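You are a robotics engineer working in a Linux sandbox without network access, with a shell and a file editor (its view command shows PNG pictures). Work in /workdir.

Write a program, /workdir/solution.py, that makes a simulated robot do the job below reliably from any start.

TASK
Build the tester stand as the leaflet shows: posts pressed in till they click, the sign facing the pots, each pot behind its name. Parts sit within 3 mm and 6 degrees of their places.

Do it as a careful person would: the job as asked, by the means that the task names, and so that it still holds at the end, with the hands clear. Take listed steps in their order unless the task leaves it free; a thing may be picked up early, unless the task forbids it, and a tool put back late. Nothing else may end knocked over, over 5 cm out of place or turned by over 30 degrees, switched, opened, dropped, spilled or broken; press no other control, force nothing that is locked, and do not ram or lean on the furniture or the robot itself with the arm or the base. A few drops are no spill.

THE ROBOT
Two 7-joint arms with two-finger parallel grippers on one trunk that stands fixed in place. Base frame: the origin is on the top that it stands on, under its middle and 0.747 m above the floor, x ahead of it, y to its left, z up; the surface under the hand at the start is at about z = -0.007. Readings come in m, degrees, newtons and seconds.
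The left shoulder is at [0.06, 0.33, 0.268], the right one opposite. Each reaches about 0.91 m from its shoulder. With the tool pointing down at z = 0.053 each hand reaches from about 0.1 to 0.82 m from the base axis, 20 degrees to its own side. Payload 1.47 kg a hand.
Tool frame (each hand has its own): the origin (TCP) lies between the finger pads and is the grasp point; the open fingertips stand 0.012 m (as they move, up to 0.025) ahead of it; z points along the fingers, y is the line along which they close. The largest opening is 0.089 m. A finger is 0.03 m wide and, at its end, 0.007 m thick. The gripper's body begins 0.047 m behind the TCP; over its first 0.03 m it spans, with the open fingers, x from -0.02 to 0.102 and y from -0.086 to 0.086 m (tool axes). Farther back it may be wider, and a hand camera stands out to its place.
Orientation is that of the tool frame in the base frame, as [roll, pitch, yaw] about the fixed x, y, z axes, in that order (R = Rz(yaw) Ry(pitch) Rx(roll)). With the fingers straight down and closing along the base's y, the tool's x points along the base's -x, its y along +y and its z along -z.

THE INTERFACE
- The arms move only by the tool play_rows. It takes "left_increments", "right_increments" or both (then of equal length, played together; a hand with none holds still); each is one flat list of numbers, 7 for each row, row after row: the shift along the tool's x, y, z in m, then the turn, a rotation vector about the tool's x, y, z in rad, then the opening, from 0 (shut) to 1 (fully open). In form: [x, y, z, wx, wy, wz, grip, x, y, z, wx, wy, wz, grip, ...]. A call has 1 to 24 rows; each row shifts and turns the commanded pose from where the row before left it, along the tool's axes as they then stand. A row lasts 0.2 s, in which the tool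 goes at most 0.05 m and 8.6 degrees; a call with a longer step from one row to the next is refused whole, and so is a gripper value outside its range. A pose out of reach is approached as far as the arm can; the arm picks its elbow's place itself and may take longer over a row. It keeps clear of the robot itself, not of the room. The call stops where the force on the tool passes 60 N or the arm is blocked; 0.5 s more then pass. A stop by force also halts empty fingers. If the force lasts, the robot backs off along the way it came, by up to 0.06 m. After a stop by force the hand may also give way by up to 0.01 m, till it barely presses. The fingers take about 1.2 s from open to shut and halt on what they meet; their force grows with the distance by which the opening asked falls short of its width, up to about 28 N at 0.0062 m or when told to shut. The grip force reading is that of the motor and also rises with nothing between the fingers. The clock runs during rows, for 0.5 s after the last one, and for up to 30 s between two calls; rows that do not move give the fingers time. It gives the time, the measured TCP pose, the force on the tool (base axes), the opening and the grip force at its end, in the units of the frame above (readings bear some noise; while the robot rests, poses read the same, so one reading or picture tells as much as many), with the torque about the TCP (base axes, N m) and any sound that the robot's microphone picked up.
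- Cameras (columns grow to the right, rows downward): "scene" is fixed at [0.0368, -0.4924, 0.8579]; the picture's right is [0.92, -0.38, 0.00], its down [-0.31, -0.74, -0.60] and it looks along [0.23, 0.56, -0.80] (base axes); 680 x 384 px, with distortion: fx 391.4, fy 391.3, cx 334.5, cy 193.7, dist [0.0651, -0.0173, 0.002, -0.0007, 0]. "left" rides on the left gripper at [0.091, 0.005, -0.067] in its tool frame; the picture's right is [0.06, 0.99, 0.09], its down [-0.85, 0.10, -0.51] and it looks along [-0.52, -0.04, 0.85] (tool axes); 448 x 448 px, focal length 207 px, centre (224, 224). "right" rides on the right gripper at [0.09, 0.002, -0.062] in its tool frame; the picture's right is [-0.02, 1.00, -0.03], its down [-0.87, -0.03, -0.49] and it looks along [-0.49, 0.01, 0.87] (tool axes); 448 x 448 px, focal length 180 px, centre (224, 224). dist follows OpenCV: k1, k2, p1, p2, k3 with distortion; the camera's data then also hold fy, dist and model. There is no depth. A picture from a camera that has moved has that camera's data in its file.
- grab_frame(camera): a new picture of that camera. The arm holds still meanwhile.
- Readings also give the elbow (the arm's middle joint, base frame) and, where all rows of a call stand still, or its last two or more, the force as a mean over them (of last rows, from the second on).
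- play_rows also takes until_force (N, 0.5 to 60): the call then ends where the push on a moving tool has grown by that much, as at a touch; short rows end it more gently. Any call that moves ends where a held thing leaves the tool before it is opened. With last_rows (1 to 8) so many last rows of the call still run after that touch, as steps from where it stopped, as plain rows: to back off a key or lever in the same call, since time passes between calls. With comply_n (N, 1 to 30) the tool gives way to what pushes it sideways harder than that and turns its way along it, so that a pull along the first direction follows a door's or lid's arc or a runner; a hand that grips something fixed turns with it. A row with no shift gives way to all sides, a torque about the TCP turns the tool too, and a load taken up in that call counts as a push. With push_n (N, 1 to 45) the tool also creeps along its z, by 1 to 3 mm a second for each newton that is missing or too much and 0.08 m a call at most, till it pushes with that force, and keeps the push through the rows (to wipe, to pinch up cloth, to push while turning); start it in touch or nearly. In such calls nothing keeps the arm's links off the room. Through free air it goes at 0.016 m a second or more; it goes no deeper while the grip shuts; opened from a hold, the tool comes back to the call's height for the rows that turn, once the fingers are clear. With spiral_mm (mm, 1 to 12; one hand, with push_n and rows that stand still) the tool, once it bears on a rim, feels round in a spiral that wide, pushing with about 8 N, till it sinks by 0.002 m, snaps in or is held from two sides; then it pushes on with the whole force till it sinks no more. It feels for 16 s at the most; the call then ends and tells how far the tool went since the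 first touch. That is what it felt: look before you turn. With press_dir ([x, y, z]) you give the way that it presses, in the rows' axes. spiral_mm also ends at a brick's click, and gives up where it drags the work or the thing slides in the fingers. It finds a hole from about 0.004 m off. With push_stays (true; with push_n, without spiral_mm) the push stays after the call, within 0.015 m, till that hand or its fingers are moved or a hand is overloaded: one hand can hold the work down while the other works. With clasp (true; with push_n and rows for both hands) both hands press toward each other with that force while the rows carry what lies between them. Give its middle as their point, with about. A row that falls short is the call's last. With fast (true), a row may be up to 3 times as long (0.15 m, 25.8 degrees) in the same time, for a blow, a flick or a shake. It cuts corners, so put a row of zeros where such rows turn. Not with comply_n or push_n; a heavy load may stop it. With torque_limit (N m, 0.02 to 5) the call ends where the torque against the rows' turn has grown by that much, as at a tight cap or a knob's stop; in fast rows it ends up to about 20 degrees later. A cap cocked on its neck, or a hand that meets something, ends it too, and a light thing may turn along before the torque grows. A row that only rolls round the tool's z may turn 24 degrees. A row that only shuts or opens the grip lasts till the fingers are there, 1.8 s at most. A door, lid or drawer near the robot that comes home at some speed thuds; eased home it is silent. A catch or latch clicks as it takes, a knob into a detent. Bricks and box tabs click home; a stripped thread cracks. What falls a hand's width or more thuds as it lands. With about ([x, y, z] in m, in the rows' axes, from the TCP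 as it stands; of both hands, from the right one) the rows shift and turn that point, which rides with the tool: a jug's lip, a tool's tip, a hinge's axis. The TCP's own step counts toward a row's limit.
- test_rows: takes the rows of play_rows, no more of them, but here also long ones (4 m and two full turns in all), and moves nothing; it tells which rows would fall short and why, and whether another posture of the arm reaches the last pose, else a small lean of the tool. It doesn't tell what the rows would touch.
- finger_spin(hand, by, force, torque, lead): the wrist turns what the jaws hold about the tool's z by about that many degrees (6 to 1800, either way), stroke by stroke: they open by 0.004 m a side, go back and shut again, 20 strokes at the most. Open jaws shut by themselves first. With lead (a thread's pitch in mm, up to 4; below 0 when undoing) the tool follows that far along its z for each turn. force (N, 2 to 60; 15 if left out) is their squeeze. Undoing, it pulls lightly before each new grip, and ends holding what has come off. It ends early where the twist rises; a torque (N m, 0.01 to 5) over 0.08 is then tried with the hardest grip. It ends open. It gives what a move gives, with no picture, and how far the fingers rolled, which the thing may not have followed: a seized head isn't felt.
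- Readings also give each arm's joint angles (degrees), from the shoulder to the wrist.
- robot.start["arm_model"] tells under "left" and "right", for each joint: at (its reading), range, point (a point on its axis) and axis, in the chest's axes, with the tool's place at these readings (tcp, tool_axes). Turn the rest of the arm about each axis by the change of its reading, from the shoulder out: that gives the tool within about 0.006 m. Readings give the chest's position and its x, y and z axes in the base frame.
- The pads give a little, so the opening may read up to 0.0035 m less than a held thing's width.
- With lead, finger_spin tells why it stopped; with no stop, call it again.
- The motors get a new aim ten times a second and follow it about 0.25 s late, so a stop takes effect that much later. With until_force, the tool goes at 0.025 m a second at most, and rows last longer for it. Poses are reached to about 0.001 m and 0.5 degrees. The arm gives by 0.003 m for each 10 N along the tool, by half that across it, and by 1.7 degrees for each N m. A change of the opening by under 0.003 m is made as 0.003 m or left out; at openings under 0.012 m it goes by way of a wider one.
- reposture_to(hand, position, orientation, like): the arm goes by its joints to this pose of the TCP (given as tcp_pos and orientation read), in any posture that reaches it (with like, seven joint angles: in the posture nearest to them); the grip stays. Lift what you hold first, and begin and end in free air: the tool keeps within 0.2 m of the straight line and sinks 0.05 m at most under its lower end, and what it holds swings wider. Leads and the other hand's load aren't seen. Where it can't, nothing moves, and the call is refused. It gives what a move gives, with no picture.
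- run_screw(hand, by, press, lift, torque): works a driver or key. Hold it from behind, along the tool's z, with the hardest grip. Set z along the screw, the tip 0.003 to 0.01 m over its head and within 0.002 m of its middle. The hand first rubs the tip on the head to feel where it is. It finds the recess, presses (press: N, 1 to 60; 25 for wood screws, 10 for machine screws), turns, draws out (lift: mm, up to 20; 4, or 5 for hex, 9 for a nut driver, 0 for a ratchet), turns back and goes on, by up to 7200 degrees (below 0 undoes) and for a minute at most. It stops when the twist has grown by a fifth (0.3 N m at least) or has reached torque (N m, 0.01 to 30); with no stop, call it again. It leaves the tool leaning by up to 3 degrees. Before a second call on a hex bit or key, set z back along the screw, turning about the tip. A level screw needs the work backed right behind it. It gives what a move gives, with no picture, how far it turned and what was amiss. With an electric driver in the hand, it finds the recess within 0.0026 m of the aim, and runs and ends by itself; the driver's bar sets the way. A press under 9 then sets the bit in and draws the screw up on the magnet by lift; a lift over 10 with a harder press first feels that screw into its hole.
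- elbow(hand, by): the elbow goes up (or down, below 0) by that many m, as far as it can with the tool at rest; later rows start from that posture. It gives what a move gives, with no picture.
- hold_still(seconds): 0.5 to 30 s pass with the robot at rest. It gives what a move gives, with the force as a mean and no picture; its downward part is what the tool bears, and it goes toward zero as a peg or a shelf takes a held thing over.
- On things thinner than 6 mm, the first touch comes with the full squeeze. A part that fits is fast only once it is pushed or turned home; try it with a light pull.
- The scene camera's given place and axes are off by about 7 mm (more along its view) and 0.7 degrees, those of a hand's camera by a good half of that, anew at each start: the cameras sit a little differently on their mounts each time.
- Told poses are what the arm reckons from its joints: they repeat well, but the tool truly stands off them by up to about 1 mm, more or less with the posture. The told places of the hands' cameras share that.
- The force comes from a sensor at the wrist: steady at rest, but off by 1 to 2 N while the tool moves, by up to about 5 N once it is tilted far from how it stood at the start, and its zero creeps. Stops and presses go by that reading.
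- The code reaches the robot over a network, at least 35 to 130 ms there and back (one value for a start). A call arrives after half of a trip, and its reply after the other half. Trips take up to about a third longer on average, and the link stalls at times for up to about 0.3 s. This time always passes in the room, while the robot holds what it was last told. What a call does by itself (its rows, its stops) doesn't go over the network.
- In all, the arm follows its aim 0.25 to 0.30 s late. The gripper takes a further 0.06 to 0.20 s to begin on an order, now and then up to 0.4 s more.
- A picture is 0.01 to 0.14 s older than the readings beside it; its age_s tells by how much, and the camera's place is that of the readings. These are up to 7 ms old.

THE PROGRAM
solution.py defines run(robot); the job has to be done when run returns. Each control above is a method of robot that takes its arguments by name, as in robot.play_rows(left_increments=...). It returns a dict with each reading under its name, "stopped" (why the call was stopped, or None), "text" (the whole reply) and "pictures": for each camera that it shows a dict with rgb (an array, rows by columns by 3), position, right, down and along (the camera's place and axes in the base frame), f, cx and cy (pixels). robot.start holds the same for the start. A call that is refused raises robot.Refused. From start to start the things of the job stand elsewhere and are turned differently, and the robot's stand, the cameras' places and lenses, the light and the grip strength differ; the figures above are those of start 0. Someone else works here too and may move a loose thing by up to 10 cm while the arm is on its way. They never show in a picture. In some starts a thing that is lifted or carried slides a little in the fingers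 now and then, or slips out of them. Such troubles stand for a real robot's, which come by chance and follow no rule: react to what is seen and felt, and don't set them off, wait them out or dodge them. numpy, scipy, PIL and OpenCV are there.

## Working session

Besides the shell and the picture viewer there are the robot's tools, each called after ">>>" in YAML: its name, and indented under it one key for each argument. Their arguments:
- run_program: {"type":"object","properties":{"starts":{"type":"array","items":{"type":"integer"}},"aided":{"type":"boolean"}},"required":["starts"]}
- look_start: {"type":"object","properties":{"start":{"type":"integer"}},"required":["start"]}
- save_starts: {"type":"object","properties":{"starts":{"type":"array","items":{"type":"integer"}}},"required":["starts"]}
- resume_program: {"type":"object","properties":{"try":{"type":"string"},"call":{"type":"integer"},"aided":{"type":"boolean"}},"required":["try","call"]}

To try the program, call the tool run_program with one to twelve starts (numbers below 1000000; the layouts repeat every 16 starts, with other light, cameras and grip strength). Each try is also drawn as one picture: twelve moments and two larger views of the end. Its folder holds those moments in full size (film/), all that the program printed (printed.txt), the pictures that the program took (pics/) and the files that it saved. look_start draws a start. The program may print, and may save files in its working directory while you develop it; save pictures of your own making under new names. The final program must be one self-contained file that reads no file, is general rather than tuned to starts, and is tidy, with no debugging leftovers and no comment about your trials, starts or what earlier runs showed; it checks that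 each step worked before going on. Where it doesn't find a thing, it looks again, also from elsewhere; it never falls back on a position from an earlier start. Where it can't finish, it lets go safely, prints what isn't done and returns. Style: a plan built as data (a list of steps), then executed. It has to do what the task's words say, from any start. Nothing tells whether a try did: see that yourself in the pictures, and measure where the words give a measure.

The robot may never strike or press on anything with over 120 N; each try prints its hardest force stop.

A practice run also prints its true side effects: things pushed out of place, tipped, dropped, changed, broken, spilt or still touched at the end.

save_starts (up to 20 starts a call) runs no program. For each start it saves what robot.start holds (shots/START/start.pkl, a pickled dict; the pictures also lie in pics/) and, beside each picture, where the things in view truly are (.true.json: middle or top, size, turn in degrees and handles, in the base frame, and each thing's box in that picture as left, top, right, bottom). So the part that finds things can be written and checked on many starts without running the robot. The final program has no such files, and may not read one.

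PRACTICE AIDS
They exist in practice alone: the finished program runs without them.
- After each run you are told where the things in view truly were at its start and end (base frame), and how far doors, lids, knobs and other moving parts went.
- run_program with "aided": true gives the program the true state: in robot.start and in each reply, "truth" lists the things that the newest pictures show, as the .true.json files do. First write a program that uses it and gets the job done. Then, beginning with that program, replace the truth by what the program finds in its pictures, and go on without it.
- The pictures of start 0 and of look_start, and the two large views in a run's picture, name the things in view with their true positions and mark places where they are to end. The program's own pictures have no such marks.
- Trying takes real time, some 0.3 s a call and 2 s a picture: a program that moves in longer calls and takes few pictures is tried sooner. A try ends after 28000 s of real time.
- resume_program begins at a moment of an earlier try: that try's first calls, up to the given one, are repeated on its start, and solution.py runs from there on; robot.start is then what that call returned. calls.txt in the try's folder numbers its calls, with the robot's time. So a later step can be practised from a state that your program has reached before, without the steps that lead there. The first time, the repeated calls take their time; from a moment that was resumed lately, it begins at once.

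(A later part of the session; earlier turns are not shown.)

```bash
cd /workdir && cat src/d_job.py
```

```text
# ---------------------------------------------------------------- the job

# Where each part belongs: its host, the place of its middle over the host's top, and how deep
# it reaches below the rim that it has to pass (mm at the kit's nominal size).
Seat = namedtuple("Seat", "hand host x y z depth")
SEATS = {
    "left post": Seat("right", "base", -95, 46, 25, 11),
    "right post": Seat("right", "base", 95, 46, 25, 11),
    "shelf": Seat("left", "base", 0, 46, 56, 11),
    "sign": Seat("left", "shelf", -30, 0, 27, 12),
    "cup": Seat("right", "shelf", 52, 0, 0.5, 22),
    "lemongrass pot": Seat("right", "base", None, -26, 8, 12),
    "turmeric pot": Seat("right", "base", None, -26, 8, 12),
    "vanilla pot": Seat("right", "base", None, -26, 8, 12),
}
POSTS = ("left post", "right post")
WARM_POTS = ("turmeric pot", "vanilla pot")
STATIONS = grid((0.22, 0.36), span(-0.5, 0.5, 0.2), [0])
# The pictures of the base: how far aside from its middle, the hand's yaw, the distance and the lean.
BASE_VIEWS = ((0.05, 10, 0.22, 0), (-0.05, 10, 0.22, 0), (0, 90, 0.25, -25), (0, 90, 0.21, 15),
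              (0, 180, 0.31, 0), (0, 180, 0.2, 0))
ATTEMPTS = 6
HOVER = 16 * MM


def shade(points, views, others=()):
    """The middle hue, saturation and value that the pictures show at the points."""
    spots = [(view, view.index(view.pixels(points[view.sees(points, others)]))) for view in views]
    return np.median(np.vstack([view.hsv[at][view.free[at]] for view, at in spots] + [np.zeros((1, 3))]), axis=0)


def glow(hsv):
    """Higher for turmeric's orange than for vanilla's brown."""
    return hsv[1] + hsv[2]


def lettering(sign, pose, view):
    """What share of the sign's face is much lighter than the rest; None where it is seen edge on."""
    points = apply(pose, grid(span(-45, 45, 1.5), [0], span(-8, 28, 1.5)) * sign.k)
    slant = unit(view.eye - place(pose)) @ pose[:3, 1]
    points += np.sign(slant) * sign.width / 2 * pose[:3, 1]
    at = view.index(view.pixels(points))
    if abs(slant) < 0.22 or view.free[at].mean() < 0.7:
        return None
    green = view.image[at][view.free[at], 1]
    return np.mean(green > 1.35 * np.percentile(green, 30) + 8)


class Job:
    def __init__(self, robot):
        self.robot = robot
        self.arms = {name: Arm(robot, name) for name in ("left", "right")}
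        self.columns = np.vstack([ring(*middle[:2], z, radius)[::3, :3] for z in span(0, 0.33, 0.02) for middle, radius
                                  in [((0, 0), 0.04), *((arm.shoulder, 0.06) for arm in self.arms.values())]])
        self.parts, self.things, self.seats = {}, {}, dict(SEATS)
        self.glows, self.flat_spots, self.bumps = {}, [], np.zeros((0, 3))
        self.lost, self.felt_home, self.clicked = set(SEATS), set(), set()
        self.sightings, self.table, self.out_of_reach = {}, 0.0, []
        self.holder = self.held_look = None

    # ---- getting about

    def others(self, *names):
        return [thing for name, thing in self.things.items() if name not in (*names, *self.lost)]

    def cloud(self, *names):
        """Points on all but the named things; one that is lost still counts where it was."""
        return np.vstack([cloud_of(thing for name, thing in self.things.items() if name not in names), self.bumps])

    def unfold(self, hand):
        arm = self.arms[hand]
        arm.move(frame(arm.aim, (0.36, arm.aim[1, 3], 0.29)))
        arm.swing_to(frame(pointing(50 * arm.side), (0.32, 0.26 * arm.side, 0.29)))

    def park(self, hand):
        arm = self.arms[hand]
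        if not arm.parked:
            arm.travel(frame(pointing(140 * arm.side), (0.22, 0.53 * arm.side, 0.25)), self.cloud())
            arm.parked = True

    def use(self, hand):
        """That hand's arm, with the other one out of its way."""
        self.park("left" if hand == "right" else "right")
        return self.arms[hand]

    def hands_for(self, name, point):
        """The hands that can work at a point, the part's usual one first."""
        usual = self.seats[name].hand if name in self.seats else "right"
        hands = [hand for hand, arm in self.arms.items() if arm.side * point[1] > -0.32]
        return sorted(hands, key=lambda hand: hand != usual)

    def look(self, arm, target, yaw, reach, lean=0, ahead=18):
        pose, cloud = arm.outlook(target, yaw, reach, lean, ahead), self.cloud()
        clearance = 0.07 if arm.load else 0
        while gaps(hand_boxes(FULL_OPENING), pose, cloud).min() < 0.025 or pose[2, 3] < self.table + 0.125:
            pose = raised(pose, 0.01)
        arm.travel(raised(pose, clearance), cloud)
        if not arm.load:
            arm.open_to(FULL_OPENING)
        return arm.view()

    def look_around(self, arm, target, reach, turn=0):
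        """Three pictures of a place, from three sides."""
        rolls = sorted((turn - 100, turn, turn + 100), reverse=bool(arm.posture(arm.aim).roll > 0))
        return [self.look(arm, target, arm.bearing(target) + 180 + arm.side * roll, reach, 0, 28 if reach < 0.25 else 22)
                for roll in rolls]

    # ---- finding things

    def sight_base(self, hand):
        """Takes pictures of the base from several sides, till they agree on where it is."""
        arm, model = self.use(hand), Base(1)
        for y in (0.07, -0.05, 0.2, 0.07):
            views = [self.look(arm, np.array([0.26, y, 0]), 10 * arm.side, 0.33)]
            first = find_base(views[0], model, 0.011, span(0.84, 1.16, 0.02))
            if first.score < LIKELY:
                continue
            middle = views[0].on_level(views[0].pixels(place(first.pose))[None], 0.0)[0]
            views += [self.look(arm, middle + (0, aside, 0), yaw * arm.side, reach, lean)
                      for aside, yaw, reach, lean in BASE_VIEWS]
            finds = [(view, find_base(view, model, 0.011, span(0.84, 1.16, 0.02))) for view in views]
            if sum(found.score > 0.9 for _, found in finds) >= 4:
                self.sightings[hand] = list(refit_sightings(finds))
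                if len(self.sightings[hand]) >= 5 and solve_mount(self.sightings[hand]).misfit < 0.45:
                    return
        raise Trouble("the base was not found")

    def measure(self, name):
        """Calibrates the cameras on the base, sizes the parts like it and reads which name stands where."""
        scale = np.mean([solve_mount(sightings).scale for sightings in self.sightings.values()])
        for hand, sightings in self.sightings.items():
            self.arms[hand].mount, pose, _, _ = solve_mount(sightings, scale)
            views = [view for view, _ in sightings]
            for view in views:
                view.remount(self.arms[hand].mount)
        base, post, warm = Base(scale), Post(scale, DARK_BROWN), Pot(scale, ORANGE_BROWN)
        self.parts = {"base": base, "shelf": Shelf(scale), "sign": Sign(scale), "lemongrass pot": Pot(scale, GREEN),
                      **dict.fromkeys(WARM_POTS, warm), "cup": Cup(scale, GREY), **dict.fromkeys(POSTS, post)}
        self.holder = Holder(scale)
        self.table = pose[2, 3] - base.half
        self.things[name] = Thing(base, pose)
        self.things["leaflet"] = find_leaflet(views, self.table)
        names = {x: shade(apply(pose, base.k * grid(span(x - 31, x + 31, 2), (y - 7, y + 7), [9])), views)
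                 for x, y, _, _ in base.prints_mm}
        green = min(names, key=lambda x: abs(names[x][0] - 110))
        brown, orange = sorted(set(names) - {green}, key=lambda x: glow(names[x]))
        for pot, x in (("lemongrass pot", green), ("turmeric pot", orange), ("vanilla pot", brown)):
            self.seats[pot] = SEATS[pot]._replace(x=x)

    def survey(self, hand):
        """Looks over the tray on that hand's side of the base."""
        arm = self.use(hand)
        middle = place(self.things["base"].pose) + (0.03, 0.28 * arm.side, 0)
        self.recognise(self.look_around(arm, middle, 0.28), middle, 0.2, [n for n, seat in SEATS.items() if seat.hand == hand])

    def recognise(self, views, middle, radius, sought):
        """Brings what is known of the things around a place up to date."""
        sought = {*sought, *(set(self.things) - self.lost)}
        for name in self.parts:
            if name not in self.lost and norm((place(self.things[name].pose) - middle)[:2]) < radius:
                self.confirm(name, views)
        if "base" in self.lost:
            base = self.parts["base"]
            found = max((find_base(view, base, self.table + 2 * base.half, np.ones(1)) for view in views),
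                        key=lambda f: f.score)
            if found.score > LIKELY:
                self.note("base", settle(base, found.pose, views, self.others()).pose, views)
        spots = middle[:2] + grid(*[span(-radius, radius, 3 * MM)] * 2)
        spots = spots[spots[:, 0] > 0.06]
        for part in dict.fromkeys(self.parts.values()):
            missing = [name for name in self.seats if self.parts[name] is part and name in self.lost]
            if sought.intersection(missing):
                found = [f.pose for f in search(part, views, spots, self.table, self.others(), len(missing))
                         if f.score > CREDIBLE][:len(missing)]
                for name, pose in zip(missing, sorted(found, key=lambda pose: -abs(pose[2, 2]))):
                    self.note(name, pose, views)
        if self.lost.isdisjoint(WARM_POTS) and self.glows["turmeric pot"] < self.glows["vanilla pot"]:
            for record in (self.things, self.glows):
                record["turmeric pot"], record["vanilla pot"] = record["vanilla pot"], record["turmeric pot"]

    def confirm(self, name, views):
        """Fits a thing anew where the pictures show its place, and counts it as lost if it isn't there."""
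        part, pose = self.things[name]
        others = self.others(name)
        if sum(edges_in_view(part, pose, view, others)[1] for view in views) > 1.3:
            found = settle(part, pose, views, others, (4, 3))
            if found.score > LIKELY:
                self.note(name, found.pose, views)
            else:
                self.lost.add(name)

    def note(self, name, pose, views):
        part = self.parts[name]
        if name in WARM_POTS:
            self.glows[name] = glow(shade(apply(pose, part.skin), views, self.others(name)))
        if name == "sign":
            faces = [((view.eye - place(pose)) @ pose[:3, 1] < 0, lettering(part, pose, view)) for view in views]
            votes = [(share - 0.04) * (1 if front else -1) for front, share in faces if share is not None]
            pose = pose @ rz(180 * (sum(votes) < 0))
        if isinstance(part, (Pot, Cup)) and pose[2, 2] > 0.999 and pose[2, 3] - part.half < self.table + 8 * MM:
            if not self.in_seat(name, pose) and all(norm(spot - place(pose)) > 0.035 for spot in self.flat_spots):
                self.flat_spots.append(place(raised(pose, -part.half)))
        self.things[name] = Thing(part, pose)
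        self.lost.discard(name)

    def inspect(self, name, hand=None):
        """Takes a close look at a thing; if it isn't where it was, looks for it from there outward."""
        near = place(self.things[name if name in self.things else "base"].pose) * (1, 1, 0)
        for count, station in enumerate([near, *sorted(STATIONS, key=lambda station: norm(station - near))]):
            if name not in self.lost:
                middle = place(self.things[name].pose)
                views = self.look_around(self.use(hand or self.hands_for(name, middle)[0]), middle, 0.21)
                self.recognise(views, middle, 0.14, [name])
                if name not in self.lost and norm(place(self.things[name].pose) - middle) < 0.05:
                    return views
            if name in self.lost and hand in (None, *self.hands_for(name, station)):
                arm = self.use(hand or self.hands_for(name, station)[0])
                self.recognise(self.look_around(arm, station, 0.28, 25 * (-1) ** count), station, 0.2, [name])
        raise Trouble(f"the {name} was not found")

    def find_holders(self, views, middle):
        """Notes the posts' blocks around a place, which the fingers have to keep off."""
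        spots = middle[:2] + grid(*[span(-0.08, 0.08, 2 * MM)] * 2)
        finds = search(self.holder, views, spots, self.table, self.others(), 2)
        blocks = [f.pose for f in finds if f.score > CREDIBLE]
        blocks += [raised(pose, self.table + 0.013 - pose[2, 3]) for part, pose in self.others()
                   if isinstance(part, Post) and abs(pose[2, 2]) > 0.9 and pose[2, 3] > self.table + part.half + 7 * MM]
        return cloud_of([Thing(self.holder, pose) for pose in blocks])

    # ---- moving things

    def seat_pose(self, name):
        seat = self.seats[name]
        part, pose = self.things[seat.host]
        return pose @ shift(seat.x * part.k, seat.y * part.k, part.half + seat.z * part.k)

    def in_seat(self, name, pose):
        """Whether a part that is seen at this pose sits in its place."""
        if self.seats[name].host in self.lost:
            return False
        part, off = self.parts[name], inv(self.seat_pose(name)) @ pose
        if isinstance(part, Round):
            turn = angle(off[:3, 2] * (np.sign(off[2, 2]) if part.reversible else 1), UP)
        else:
            turn = distance(np.eye(4), off)[1]
        felt = name in self.felt_home
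        return norm(off[:2, 3]) < 3 * MM and abs(off[2, 3]) < (6 if felt else 3) * MM and turn < 6

    def goals(self, name):
        """Where to take a part: its seat, else a flat spot on which it can be gripped anew."""
        part, pose = self.things[name]
        yield self.seat_pose(name)
        if isinstance(part, Round):
            base, base_pose = self.things["base"]
            spots = self.flat_spots + [apply(base_pose, (0, 42 * base.k, base.half))]
            spots = [spot for spot in spots if norm(spot - place(pose)) > 0.04]
            lying = [rz(a) @ ry(90) for a in (0, 45, 90, 135)]
            ways = ([] if part.reversible else [shift(0, 0, part.half)]) + [raised(turn, part.radius) for turn in lying]
            for way, spot in itertools.product(ways, spots[::-1]):
                if gaps(bounds(part), shift(*spot) @ way, self.cloud(name, "base")).min() > 0.01:
                    yield shift(*spot) @ way

    def site(self, name, pose, more=np.zeros((0, 3))):
        return Site(pose, np.vstack([self.cloud(name), self.columns, more]), self.table + 0.012)

    def choose(self, name, holders):
        """The arm, the grip and the goal for a part's next move."""
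        part, pose = self.things[name]
        poses = [pose]
        if isinstance(part, Round):
            ends = [pose, pose @ rx(180)] if part.reversible else [pose]
            poses = [frame(rz(heading(end[:3, 2])) @ ry(angle(end[:3, 2], UP)), place(end)) for end in ends]
        for index, goal in enumerate(self.goals(name)):
            for hand in self.hands_for(name, place(pose)):
                pairs = transfers(self.arms[hand], part, [self.site(name, pose, holders) for pose in poses], self.site(name, goal))
                for source, pick in pairs:
                    if not any((distance(pick.tool, tool) < (12, 12)).all() for tool in self.out_of_reach):
                        self.things[name] = Thing(part, source)
                        return self.use(hand), pick, goal if index else None
        raise Trouble(f"no way was found to grip the {name}")

    def check_still_there(self, arm, name):
        part, pose = self.things[name]
        score, share = agreement(part, pose, arm.view(), self.others(name), 2.1)
        if share > 0.15 and score < 0.45:
            raise Trouble(f"the {name} has moved")

    def pick(self, arm, name, option):
        """Grips a part, looking on the way down whether it is still there."""
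        part, pose = self.things[name]
        lift = max(0.06, cloud_of([self.things[name]])[:, 2].max() + 0.05 - option.tool[2, 3])
        self.out_of_reach.append(option.tool)
        arm.travel(raised(option.tool, lift), self.cloud())
        if not arm.reaches(option.tool):
            raise Trouble(f"that grip on the {name} is out of reach")
        self.out_of_reach.pop()
        arm.open_to(option.opening)
        arm.steady(raised(option.tool, lift - 0.015))
        self.check_still_there(arm, name)
        if arm.lower(arm.aim[2, 3] - option.tool[2, 3], 6, 4):
            short = arm.pose[2, 3] - option.tool[2, 3]
            if short > 4.5 * MM:
                tips = grid((-10 * MM, 10 * MM), np.array([-0.5, 0.5]) * (arm.opening + 6 * MM), [fingertip(arm.opening)])
                self.bumps = np.vstack([self.bumps, apply(arm.pose, tips)])
                raise Trouble(f"the fingers met something beside the {name}")
            arm.rise(1.5 * MM)
        self.check_still_there(arm, name)
        arm.open_to(0)
        if not arm.holds(part):
            arm.open_to(max(option.opening, arm.opening + 6 * MM))
            raise Trouble(f"the fingers missed the {name}")
        arm.load = Thing(part, centred(part, inv(arm.pose) @ pose))
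        del self.things[name]
        self.lost.add(name)
        self.held_look = fit_held(part, arm.pose, arm.load.pose, [arm.view()], 0.5).pose

    def side_view(self, arm, host):
        """A picture of what an arm holds from the other hand, tied to the host as the first hand sees it."""
        helper = self.arms["left" if arm.name == "right" else "right"]
        part, hand = arm.load.part, Hand(arm.opening)
        target = apply(arm.pose, place(arm.load.pose))
        cloud = np.vstack([self.cloud(), arm.outline(), apply(arm.pose @ arm.load.pose, part.cloud)])
        points, rated = apply(arm.load.pose, part.cloud[::5]), []
        for yaw, reach in itertools.product(range(0, 360, 15), (0.24, 0.29, 0.35)):
            pose = helper.outlook(target, yaw, reach, 28, 28)
            eye = apply(inv(arm.pose) @ pose, helper.eye)
            clear = gaps(hand_boxes(FULL_OPENING), pose, np.vstack([cloud, self.columns])).min() > 0.028
            if clear and helper.side * (pose[1, 3] - target[1]) > 0.03:
                merit = 3 * abs(unit(eye)[1]) - 4 * hand.hides(eye, points).mean() - 8 * reach
                rated.append((helper.strain(pose) - merit, pose))
        for cost, pose in sorted(rated, key=lambda entry: entry[0])[:6:2]:
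            try:
                if cost < np.inf:
                    helper.travel(pose, cloud)
                    view = helper.view()
                    view.screens = [Thing(hand, arm.pose)]
                    part, known = self.things[host]
                    seen = fit(part, known, [view], (1, 1, 1, 0.01, 0.01, 0.2),
                               [*self.others(host), Thing(arm.load.part, arm.pose @ arm.load.pose)], (3, 2, 2))
                    view.remount(inv(view.told) @ known @ inv(seen) @ view.camera)
                    return [view]
            except Trouble as trouble:
                print(trouble)
        return []

    def check_hold(self, arm, name, thorough=False):
        """Looks whether the held part has slid, and if so, finds how it sits now."""
        part, held = arm.load
        if not arm.holds(part):
            raise Trouble(f"the {name} slipped out")
        view = arm.view()
        found = find_held(part, arm.pose, self.held_look, [view])
        slid = (distance(found.pose, self.held_look) > 1.5).any()
        slid &= found.score > judge(part, arm.pose @ self.held_look, [view]).score + 0.06
        if slid:
            held = found.pose @ inv(self.held_look) @ held
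        if slid or thorough:
            views = self.side_view(arm, self.seats[name].host)
            if views:
                held = find_held(part, arm.pose, held, [view, *views]).pose
            arm.load = Thing(part, centred(part, held))
            self.held_look = fit_held(part, arm.pose, held, [view], 0.5).pose

    def check_host(self, arm, name):
        """Fits the part's host anew from where the hand is; tells whether it is still there."""
        host, view = self.seats[name].host, arm.view()
        part, pose = self.things[host]
        others = [*self.others(host), Thing(arm.load.part, arm.pose @ arm.load.pose)]
        pose = fit(part, pose, [view], (1, 1, 0.01, 0.01, 0.01, 0.5), others, (5, 4, 3, 2))
        score, share = agreement(part, pose, view, others, 2.1)
        if share > 0.1 and score < 0.45:
            return False
        self.things[host] = Thing(part, pose)
        return True

    def carry(self, arm, name, goal, height):
        """Takes the held part to that height over its goal."""
        part, held = arm.load
        for option in options(arm, part, inv(held), self.site(name, goal), (3.5 * MM,))[:12:3]:
            try:
                arm.travel(raised(option.tool, height), self.cloud())
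                if arm.reaches(option.tool):
                    return
            except Trouble:
                if not arm.holds(part):
                    raise
        raise Trouble(f"the {name} can't be set down as it is held")

    def insert(self, arm, name):
        """Carries the held part to its seat and lowers it till it is home."""
        part, seat = self.parts[name], self.seats[name]
        depth = seat.depth * part.k

        def height():
            return (arm.pose @ arm.load.pose)[2, 3] - self.seat_pose(name)[2, 3]

        self.carry(arm, name, self.seat_pose(name), depth + HOVER)
        for attempt in range(5):
            if not self.check_host(arm, name):
                self.inspect(seat.host, arm.name)
                self.carry(arm, name, self.seat_pose(name), depth + HOVER)
            self.check_hold(arm, name, attempt > 0 or name == "sign")
            tool = level_grip(part, self.seat_pose(name), arm.load.pose, arm.pose)
            arm.steady(raised(tool, depth + 5 * MM))
            arm.lower(depth + 16 * MM, 4, 2)
            if height() > 0.6 * depth and attempt > 1:
                arm.feel_round()
            if height() < 4.5 * MM and arm.holds(part):
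                return
            arm.rise(depth + HOVER - height())
        raise Trouble(f"the {name} doesn't go into its place")

    def let_go(self, arm, name):
        """Lowers what the hand holds till it bears on something, opens and backs off upward."""
        if arm.load:
            part = arm.load.part
            if arm.holds(part) and name not in self.felt_home:
                arm.lower(arm.pose[2, 3] - self.table, 4, 3)
            self.things[name] = Thing(part, arm.pose @ arm.load.pose)
            if arm.holds(part):
                self.lost.discard(name)
            arm.load = None
            arm.open_to(part.width + 7 * MM)
        arm.rise(0.06)

    def mount(self, name):
        """Brings a part to its seat, and sees that it sits there."""
        for attempt in range(ATTEMPTS + 1):
            if self.seats[name].host in self.lost:
                self.inspect(self.seats[name].host)
            views = self.inspect(name)
            part, pose = self.things[name]
            if self.in_seat(name, pose):
                self.bumps = np.zeros((0, 3))
                return
            self.felt_home.discard(name)
            if attempt == ATTEMPTS:
                raise Trouble(f"the {name} is not in its place")
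            lying = isinstance(part, Round) and abs(pose[2, 2]) < 0.6
            arm, option, stopover = self.choose(name, self.find_holders(views, place(pose)) if lying else np.zeros((0, 3)))
            clicks = arm.clicks
            try:
                self.pick(arm, name, option)
                if stopover is None:
                    self.insert(arm, name)
                    self.felt_home.add(name)
                else:
                    self.carry(arm, name, stopover, HOVER)
            except Trouble as trouble:
                print(f"{trouble}; looking again")
            self.let_go(arm, name)
            if arm.clicks > clicks:
                self.clicked.add(name)

    def press(self, name):
        """Presses a post home with the shut fingertips, till it clicks."""
        arm = self.use(self.seats[name].hand)
        for _ in range(3):
            if name in self.clicked:
                return
            part, pose = self.things[name]
            top = place(self.seat_pose(name)) + UP * (part.half + fingertip(0))
            tools = spread([pointing(a) for a in range(0, 360, 10)], [top])
            room = [min(0.03, gaps(hand_boxes(0), tool, self.site(name, pose).cloud).min()) for tool in tools]
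            tool = tools[np.argmin(arm.strain(tools) - 100 * np.array(room))]
            arm.open_to(0)
            arm.travel(raised(tool, 0.025), self.cloud())
            arm.steady(raised(tool, 0.012))
            clicks, free_force = arm.clicks, arm.force
            arm.lower(0.016, 4, 2)
            arm.push(free_force, 50)
            arm.rise(0.04, 5)
            if arm.clicks > clicks:
                self.clicked.add(name)
            else:
                self.mount(name)
        raise Trouble(f"the {name} did not click")


Step = namedtuple("Step", "action subject")
PLAN = [
    Step(Job.unfold, "left"),
    Step(Job.unfold, "right"),
    Step(Job.sight_base, "right"),
    Step(Job.sight_base, "left"),
    Step(Job.measure, "base"),
    Step(Job.survey, "left"),
    Step(Job.survey, "right"),
    Step(Job.mount, "left post"),
    Step(Job.press, "left post"),
    Step(Job.mount, "right post"),
    Step(Job.press, "right post"),
    Step(Job.mount, "shelf"),
    Step(Job.mount, "sign"),
    Step(Job.mount, "cup"),
    Step(Job.mount, "lemongrass pot"),
    Step(Job.mount, "turmeric pot"),
    Step(Job.mount, "vanilla pot"),
    Step(Job.park, "right"),
    Step(Job.park, "left"),
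]


def run(robot):
    job = Job(robot)
    for index, (action, subject) in enumerate(PLAN):
        try:
            action(job, subject)
        except (Trouble, robot.Refused) as trouble:
            print(f"Stopped: {trouble}.")
            print("Not done:", ", ".join(f"{step.action.__name__} {step.subject}" for step in PLAN[index:]))
            return
    print("The tester stand is built.")
```

```bash
cd /workdir && ls runs | tail -8; cat dev/hook.py; cat dev/rp.py; cat mk.sh; cat runs/012_start3/printed.txt | cut -c1-220
```

```text
008_start5
008_start7
008_start9
009_start13
010_start13
011_start13
012_start13
012_start3


# ======== dev hook
import pickle as _pk, time as _tm, traceback as _tb
np.set_printoptions(precision=1, suppress=True, linewidth=220)
_LOG=[]; _VIEWS=[]; _S={'t':0,'truth':{},'job':None,'n':0}
def _f(p): return '[%s]'%' '.join('%.1f'%v for v in np.ravel(p))
def _pose(T): return '%s yaw %.1f tilt %.1f'%(_f(place(T)/MM),heading(T[:3,0]),angle(T[:3,2],UP))
def _tool(T): 
    t,y=tilt_and_yaw(T); return '%s yaw %.0f tilt %.0f'%(_f(place(T)/MM),y,norm(t)/DEG)
def _say(*a): print('%d|%.0f'%(_S['n'],_S['t']),*a)
class _Tap:
    def __init__(s,r): s.r=r; s.start=r.start; s.Refused=r.Refused
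    def __getattr__(s,k):
        def call(**kw):
            try: rep=getattr(s.r,k)(**kw)
            except s.r.Refused as e:
                _LOG.append((k,kw,str(e))); _say('REFUSED',k,str(e)[:200]); raise
            _S['n']+=1; _S['t']=rep.get('t',_S['t'])
            keep=dict(rep)
            if rep.get('pictures'): keep['pictures']={c:{**p,'rgb':cv2.imencode('.png',np.asarray(p['rgb']))[1]} for c,p in rep['pictures'].items()}
            _LOG.append((k,kw,keep))
            if k=='test_rows' and 'every row is in reach' not in rep['text']: _say('  test:',rep['text'][:170].replace('\n',' '))
            if rep.get('heard'): _say('  heard',rep['heard'])
            if rep.get('stopped') and 'as was asked' not in rep['stopped']: _say('  stopped',rep['stopped'][:150])
            if k=='grab_frame': _S['truth']=rep.get('truth')
            return rep
        return call
def _wrap(cls,name,after=None,before=None):
    old=getattr(cls,name)
    def new(*a,**k):
        if before: before(*a,**k)
        r=old(*a,**k)
        if after: after(r,*a,**k)
        return r
    new.__name__=name; setattr(cls,name,new)
_TN={'left post':'post','right post':'post','shelf':'top shelf','sign':'sign','cup':'spatula cup','base':'tester stand base','lemongrass pot':'lemongrass tester','turmeric pot':'turmeric tester','vanilla pot':'vanilla tester'}
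def _err(name,T):
    c=[t for t in _S['truth'] or [] if t['name']==_TN[name]]
    if not c: return ''
    t=min(c,key=lambda t:norm(place(T)-t['centre'])); return 'ERR %s tyaw %s ttilt %s'%(_f((place(T)-t['centre'])/MM),t.get('yaw'),t.get('tilt'))
def _insp(r,j,name,*a):
    T=j.things[name].pose; off=''
    if name in j.seats and j.seats[name].host in j.things:
        o=inv(j.seat_pose(name))@T
        if norm(place(o))<.03: off='OFF %s'%_pose(o)
    _say('inspect',name,'v%d'%(len(_VIEWS)-1),off or _pose(T),'q%.2f'%judge(j.parts[name],T,r,j.others(name)).score,_err(name,T))
_wrap(Job,'inspect',_insp)
_wrap(Arm,'view',lambda r,a:_VIEWS.append((r,dict(_S['job'].things),_S['truth'])))
_wrap(Job,'__init__',lambda r,j,*a:_S.update(job=j))
_wrap(Job,'measure',lambda r,j,h:_say('calibrated',h,_pose(j.things['base'].pose),'s %.4f'%(j.parts['base'].k/MM),_err('base',j.things['base'].pose)))
_wrap(Job,'survey',lambda r,j,h:_say('survey',h,'missing',[n for n in j.parts if n in j.lost and j.seats.get(n,[h])[0]==h]))
_wrap(Job,'confirm',lambda r,j,n,*a:n not in j.lost or _say('  LOST',n,'v%d'%(len(_VIEWS)-1)))
_wrap(Job,'choose',lambda r,j,n,*a:_say(' choose',r[0].name,_tool(r[1].tool),'cost %.1f open %.0f'%(r[1].cost,r[1].opening/MM),'' if r[2] is None else 'STOPOVER '+_pose(r[2])))
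_wrap(Job,'pick',lambda r,j,arm,n,*a:_say(' picked open %.1f/%.1f'%(arm.opening/MM,j.parts[n].width/MM)))
_wrap(Arm,'lower',lambda r,a,d,*k:_say('  lower %.1f went %.1f'%(d/MM,(_S['z']-a.pose[2,3])/MM),'F',_f(a.force)),lambda a,*k:_S.update(z=a.pose[2,3]))
_wrap(Arm,'push',lambda r,a,f,*k:_say('  push went',_f((place(a.pose)-_S['p'])/MM),'F',_f(a.force-f)),lambda a,*k:_S.update(p=place(a.pose)))
_HOLD=[]
def _ch(r,j,arm,name,*a):
    _HOLD.append((name,_S['v'],len(_VIEWS),_S['held'],_S['look'],arm.load.pose,arm.pose))
    _say('  hold v%d+%d'%(_S['v'],len(_VIEWS)-_S['v']-1),_tool(arm.pose),'slid',_f(step_between(_S['held'],arm.load.pose)[:3]/MM),'%.1f'%distance(_S['held'],arm.load.pose)[1],_err(name,arm.pose@arm.load.pose),'mytilt %.1f'%angle((arm.pose@arm.load.pose)[:3,2],UP))
_wrap(Job,'check_hold',_ch,lambda j,arm,*a:_S.update(held=arm.load.pose,look=j.held_look,v=len(_VIEWS)))
_wrap(Job,'check_host',lambda r,j,arm,n:(not r or distance(_S['host'],j.seat_pose(n))[0]>1) and _say('  host',r,_f((place(j.seat_pose(n))-place(_S['host']))/MM)),lambda j,arm,n:_S.update(host=j.seat_pose(n)))
PLAN=[Step(getattr(Job,s.action.__name__),*s[1:]) for s in PLAN]
_run=run
def run(robot):
    try: _run(_Tap(robot))
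    except Exception: print(_tb.format_exc())
    finally:
        _say('end, cpu %.0f views %d'%(_tm.process_time(),len(_VIEWS)))
        if not getattr(robot,'__dict__',{}).get('replay'): _pk.dump((robot.start,_LOG),open('log.pkl','wb')); print(' '*2000)
# from rp import *; G=replay(run[,code]) -> namespace after the replay (G['_VIEWS'], G['_S']['job'])
import pickle,cv2,numpy as np,io,contextlib,glob,os
np.set_printoptions(precision=1,suppress=True,linewidth=220)
class End(BaseException): pass
class Fake:
    class Refused(Exception): pass
    def __init__(s,run,upto=1e9):
        s.start,s.log=pickle.load(open(run+'/log.pkl','rb')); s.i=0; s.replay=True; s.upto=upto
    def __getattr__(s,k):
        def call(**kw):
            if s.i>=min(len(s.log),s.upto) or s.log[s.i][0]!=k: raise End((s.i,k))
            rep=s.log[s.i][2]; s.i+=1
            if isinstance(rep,str): raise s.Refused(rep)
            if rep.get('pictures'): rep={**rep,'pictures':{c:{**p,'rgb':cv2.imdecode(p['rgb'],1)} for c,p in rep['pictures'].items()}}
            return rep
        return call
def R(n): return n if '/' in n else glob.glob('runs/'+n.replace('_','_start'))[0]
def code(extra=''):
    G={'__name__':'sol'}; exec(''.join(open('src/'+f).read() for f in sorted(os.listdir('src')) if f.endswith('.py'))+extra,G); return G
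def replay(run,upto=1e9,new=False,quiet=True):
    run=R(run); G={'__name__':'sol'}; exec(open('solution.py' if new else run+'/solution.py').read(),G)
    with contextlib.redirect_stdout(io.StringIO()) if quiet else contextlib.nullcontext():
        try: G['run'](Fake(run,upto))
        except End as e: print('replay ended',e)
    return G
def draw(G,v,things,sc=1.,crop=None,size=200,plain=False):
    im=cv2.resize((255*(v.image[...,::-1]/255)**.75).astype(np.uint8),None,fx=sc,fy=sc,interpolation=cv2.INTER_CUBIC)
    things=[t for t in (things.values() if isinstance(things,dict) else things) if hasattr(t[0],'edges')]
    for t in [] if plain else things:
        part,T=t; E,_=G['edges_in_view'](part,T,v,[o for o in things if o is not t])
        if len(E)<3: continue
        m=v.match(T,E,2)
        for p,a,b in zip(v.pixels(G['apply'](T,E[:,:3])),m.weight,m.offset):
            cv2.circle(im,tuple(int(round(q)) for q in (p+.5)*sc-.5),1 if sc>1.3 else 0,(0,255,0) if a>.5 and abs(b)<1.1 else (0,0,255),-1)
    if crop is not None:
        c=np.clip((v.pixels(np.array(crop))*sc).astype(int),size,im.shape[0]-size); im=im[c[1]-size:c[1]+size,c[0]-size:c[0]+size]
    return np.ascontiguousarray(im)
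def sheet(ims,cols=3,out='v/a.png'):
    ims=list(ims); ims+=[0*ims[0]]*(-len(ims)%cols); cv2.imwrite(out,np.vstack([np.hstack(ims[i:i+cols]) for i in range(0,len(ims),cols)]))
def calls(run,a,b):
    st,log=pickle.load(open(R(run)+'/log.pkl','rb'))
    for i,(k,kw,rep) in list(enumerate([l for l in log if not isinstance(l[2],str)],1))[a-1:b]:
        h=kw.get('hand') or kw.get('camera') or [x for x in kw if 'incr' in x][0].split('_')[0]
        if h+'_tcp_pos' not in rep: print(i,k,h,rep['text'][:150] if k=='test_rows' else ''); continue
        print(i,k[:4],h[0],len(kw.get(h+'_increments',[]))//7,{a:b for a,b in kw.items() if 'incr' not in a and a not in('position','orientation','like','press_dir')} or '','t',rep['t'],np.array(rep[h+'_tcp_pos'])*1e3,np.array(rep[h+'_orientation']),'F',rep[h+'_contact_force'],'o %.1f'%(rep[h+'_opening']*1e3),'q',np.round(rep[h+'_joint angles']).astype(int),(rep['stopped'] or '')[:60])
#!/bin/sh
# mk.sh [final]
cd /workdir; cat src/a_geometry.py src/b_vision.py src/c_motion.py src/d_job.py > solution.py
[ "$1" = final ] || cat dev/hook.py >> solution.py
python3 -c "exec(open('solution.py').read())" && wc -l solution.py
47|57 calibrated base [262.5 87.4 1.3] yaw -87.9 tilt 0.0 s 1.0508 ERR [0.5 0.4 0.3] tyaw -88.0 ttilt 0
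55|68 survey left missing []
65|83 survey right missing []
71|95 inspect left post v22 [354.4 -120.5 39.7] yaw 0.0 tilt 0.0 q0.80 ERR [0.4 -0.5 -0.3] tyaw -88.0 ttilt 0
71|95  choose right [354.4 -120.5 57.9] yaw -141 tilt 0 cost 0.0 open 39 
78|106   lower 54.5 went 54.4 F [0.1 -0.1 -0.2]
81|108  picked open 22.7/23.1
89|113   hold v27+0 [307.0 188.6 83.2] yaw -118 tilt 0 slid [0.0 0.0 0.0] 0.0 ERR [-0.0 -0.3 -0.2] tyaw -66.0 ttilt 0 mytilt 0.1
92|118   lower 27.6 went 8.2 F [0.2 -0.1 -0.2]
98|124   hold v29+1 [306.2 188.5 82.7] yaw -118 tilt 0 slid [-0.4 0.8 0.6] 0.2 ERR [-0.2 -1.2 -0.1] tyaw -65.0 ttilt 0 mytilt 0.4
101|128   lower 27.6 went 7.6 F [-0.2 -0.4 -0.1]
106|130   hold v32+1 [306.9 189.8 83.4] yaw -118 tilt 0 slid [0.3 -0.6 0.9] 3.3 ERR [-0.2 -0.3 1.5] tyaw -65.0 ttilt 0 mytilt 3.4
109|134   lower 27.6 went 4.0 F [0.0 -0.1 0.1]
110|140   stopped stopped in row 6 (right hand): it sank and bears again, or is held from two sides; the commanded pose is now the measured one
122|158 inspect left post v36 OFF [0.3 0.1 1.1] yaw -149.9 tilt 0.0 q0.88 ERR [0.4 0.1 0.7] tyaw -63.0 ttilt 0
127|168   lower 16.0 went 10.1 F [0.2 -0.2 0.6]
135|176   heard snap
135|176   push went [0.0 0.0 -1.5] F [-0.2 -1.5 18.2]
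145|192   LOST right post v39
145|192 inspect right post v39 [314.1 -202.2 9.0] yaw 97.1 tilt 90.0 q0.78 ERR [0.1 -0.2 0.0] tyaw -173.0 ttilt 90
145|192  choose right [311.2 -179.1 26.7] yaw -83 tilt 20 cost 3.1 open 29 
152|209   lower 45.1 went 45.0 F [0.0 0.0 0.0]
155|211  picked open 22.7/23.1
168|228   hold v44+1 [304.6 3.4 88.2] yaw 122 tilt 70 slid [-0.1 -0.0 0.1] 0.3 ERR [-0.0 0.3 -0.3] tyaw 66.0 ttilt 180 mytilt 0.3
171|233   lower 27.6 went 15.1 F [-0.4 -0.2 1.2]
186|254 inspect right post v48 OFF [-0.1 0.6 0.9] yaw 30.0 tilt 0.0 q0.90 ERR [0.6 -0.6 0.1] tyaw 65.0 ttilt 180
191|263   lower 16.0 went 9.4 F [0.5 -0.1 0.8]
197|269   heard snap
197|269   push went [0.2 0.0 -1.4] F [-1.0 -1.2 17.8]
208|286 inspect shelf v51 [183.9 443.5 9.3] yaw 178.1 tilt 0.0 q0.99 
208|286  choose left [185.9 443.4 28.1] yaw 178 tilt 16 cost 1.0 open 71 
216|298   lower 44.9 went 44.3 F [-0.4 0.0 0.7]
219|299  picked open 54.9/54.6
227|308   hold v56+0 [310.8 90.3 116.4] yaw -88 tilt 16 slid [-0.0 0.0 0.0] 0.0  mytilt 0.3
230|312   lower 27.6 went 7.0 F [-0.3 0.6 -0.3]
240|324   hold v58+1 [310.8 89.7 117.1] yaw -88 tilt 16 slid [1.5 -0.0 0.5] 0.2 ERR [0.1 -1.5 0.1] tyaw -88.0 ttilt 0 mytilt 0.5
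243|329   lower 27.6 went 16.1 F [-0.4 0.0 0.7]
257|348 inspect shelf v62 OFF [-0.1 0.4 -0.3] yaw -0.1 tilt 0.0 q0.94 ERR [0.3 0.5 -0.7] tyaw -88.0 ttilt 0
265|358 inspect sign v65 [356.6 415.0 40.3] yaw 92.2 tilt 0.8 q0.85 ERR [-0.4 -0.0 0.3] tyaw 92.0 ttilt 0
265|358  choose left [357.0 414.9 70.8] yaw -88 tilt 1 cost 0.1 open 21 
272|367   lower 45.1 went 45.5 F [-0.4 -0.1 0.3]
275|369  picked open 5.3/5.3
282|376   host True [-0.3 -1.0 -0.0]
289|385   hold v70+1 [310.5 119.7 162.7] yaw 92 tilt 0 slid [-0.1 0.0 -0.2] 0.1 ERR [-0.5 0.0 -0.6] tyaw -88.0 ttilt 0 mytilt 0.1
292|389   lower 28.6 went 5.7 F [-0.5 -0.1 0.2]
297|391   hold v73+1 [309.9 118.8 162.8] yaw 92 tilt 0 slid [0.5 -0.0 -0.2] 0.0 ERR [-0.0 -0.3 0.3] tyaw -88.0 ttilt 0 mytilt 0.1
300|396   lower 28.6 went 18.0 F [-0.6 0.1 0.5]
314|416 inspect sign v77 OFF [0.3 0.4 0.3] yaw 0.0 tilt 0.0 q0.87 ERR [0.6 0.2 0.4] tyaw -88.0 ttilt 0
326|435 inspect cup v80 [345.3 -280.8 20.8] yaw 0.0 tilt 0.0 q0.86 ERR [0.3 0.2 -0.2] tyaw 53.0 ttilt 0
326|435  choose right [347.8 -280.2 52.5] yaw -166 tilt 16 cost 0.5 open 57 
333|447   lower 45.1 went 44.8 F [0.3 0.0 0.1]
336|449  picked open 40.9/40.6
350|465   hold v85+1 [313.3 30.9 147.0] yaw 102 tilt 16 slid [0.2 -0.4 1.2] 0.5 ERR [-0.3 0.3 0.4] tyaw -39.0 ttilt 0 mytilt 0.4
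353|471   lower 39.1 went 26.3 F [0.3 -0.3 0.1]
367|490 inspect cup v89 OFF [-0.3 0.5 1.0] yaw -109.8 tilt 0.0 q0.93 ERR [0.5 -0.2 0.5] tyaw -39.0 ttilt 0
374|498 inspect lemongrass pot v92 [244.4 -178.1 18.1] yaw -0.0 tilt 0.0 q0.94 ERR [0.4 -0.1 0.1] tyaw 13.0 ttilt 0
374|498  choose right [245.4 -177.4 42.1] yaw -144 tilt 8 cost 0.2 open 61 
381|510   lower 45.2 went 45.0 F [0.3 0.0 -0.4]
384|512  picked open 45.6/45.4
396|526   hold v97+1 [230.7 164.9 72.7] yaw -8 tilt 8 slid [-0.0 0.2 0.3] 0.8 ERR [0.2 -0.3 0.9] tyaw 149.0 ttilt 0 mytilt 0.8
399|531   lower 28.6 went 17.4 F [0.5 -0.2 0.5]
411|547 inspect lemongrass pot v101 OFF [0.0 -0.7 0.0] yaw -20.0 tilt 0.0 q0.86 ERR [-0.3 -0.4 0.7] tyaw 149.0 ttilt 0
427|567 inspect turmeric pot v107 [235.2 -275.4 18.3] yaw -0.0 tilt 0.0 q0.91 ERR [0.2 0.6 0.3] tyaw -30.0 ttilt 0
427|567  choose right [237.5 -274.7 43.2] yaw -162 tilt 16 cost 0.5 open 61 
435|579   lower 44.7 went 44.0 F [0.5 0.1 0.0]
438|581  picked open 45.6/45.4
446|589   hold v112+0 [231.9 85.6 73.6] yaw -8 tilt 16 slid [0.0 0.0 0.0] 0.0 ERR [0.4 0.3 0.9] tyaw 124.0 ttilt 0 mytilt 0.4
449|594   lower 28.6 went 18.2 F [0.3 0.2 0.4]
458|606 inspect turmeric pot v115 OFF [-0.6 0.5 -0.1] yaw 19.9 tilt 0.0 q0.84 ERR [-0.5 0.4 0.6] tyaw 125.0 ttilt 0
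466|615 inspect vanilla pot v118 [248.0 -104.5 18.0] yaw -0.0 tilt 0.0 q0.89 ERR [0.0 0.5 -0.0] tyaw -105.0 ttilt 0
466|615  choose right [248.0 -104.5 40.7] yaw -167 tilt 0 cost 0.6 open 61 
473|628   lower 45.2 went 46.4 F [0.5 0.2 -0.2]
476|630  picked open 45.1/45.4
482|638   hold v123+0 [237.1 7.0 70.0] yaw 12 tilt 0 slid [-0.0 0.0 0.0] 0.0 ERR [0.3 -0.0 0.3] tyaw 74.0 ttilt 0 mytilt 0.1
485|643   lower 28.6 went 18.1 F [0.8 -0.1 0.6]
494|655 inspect vanilla pot v126 OFF [-0.7 0.1 -0.1] yaw 60.1 tilt 0.0 q0.84 ERR [-0.2 -0.2 0.4] tyaw 74.0 ttilt 0
The tester stand is built.
498|662 end, cpu 40 views 127
                                                                                                                                                                                                                            
```

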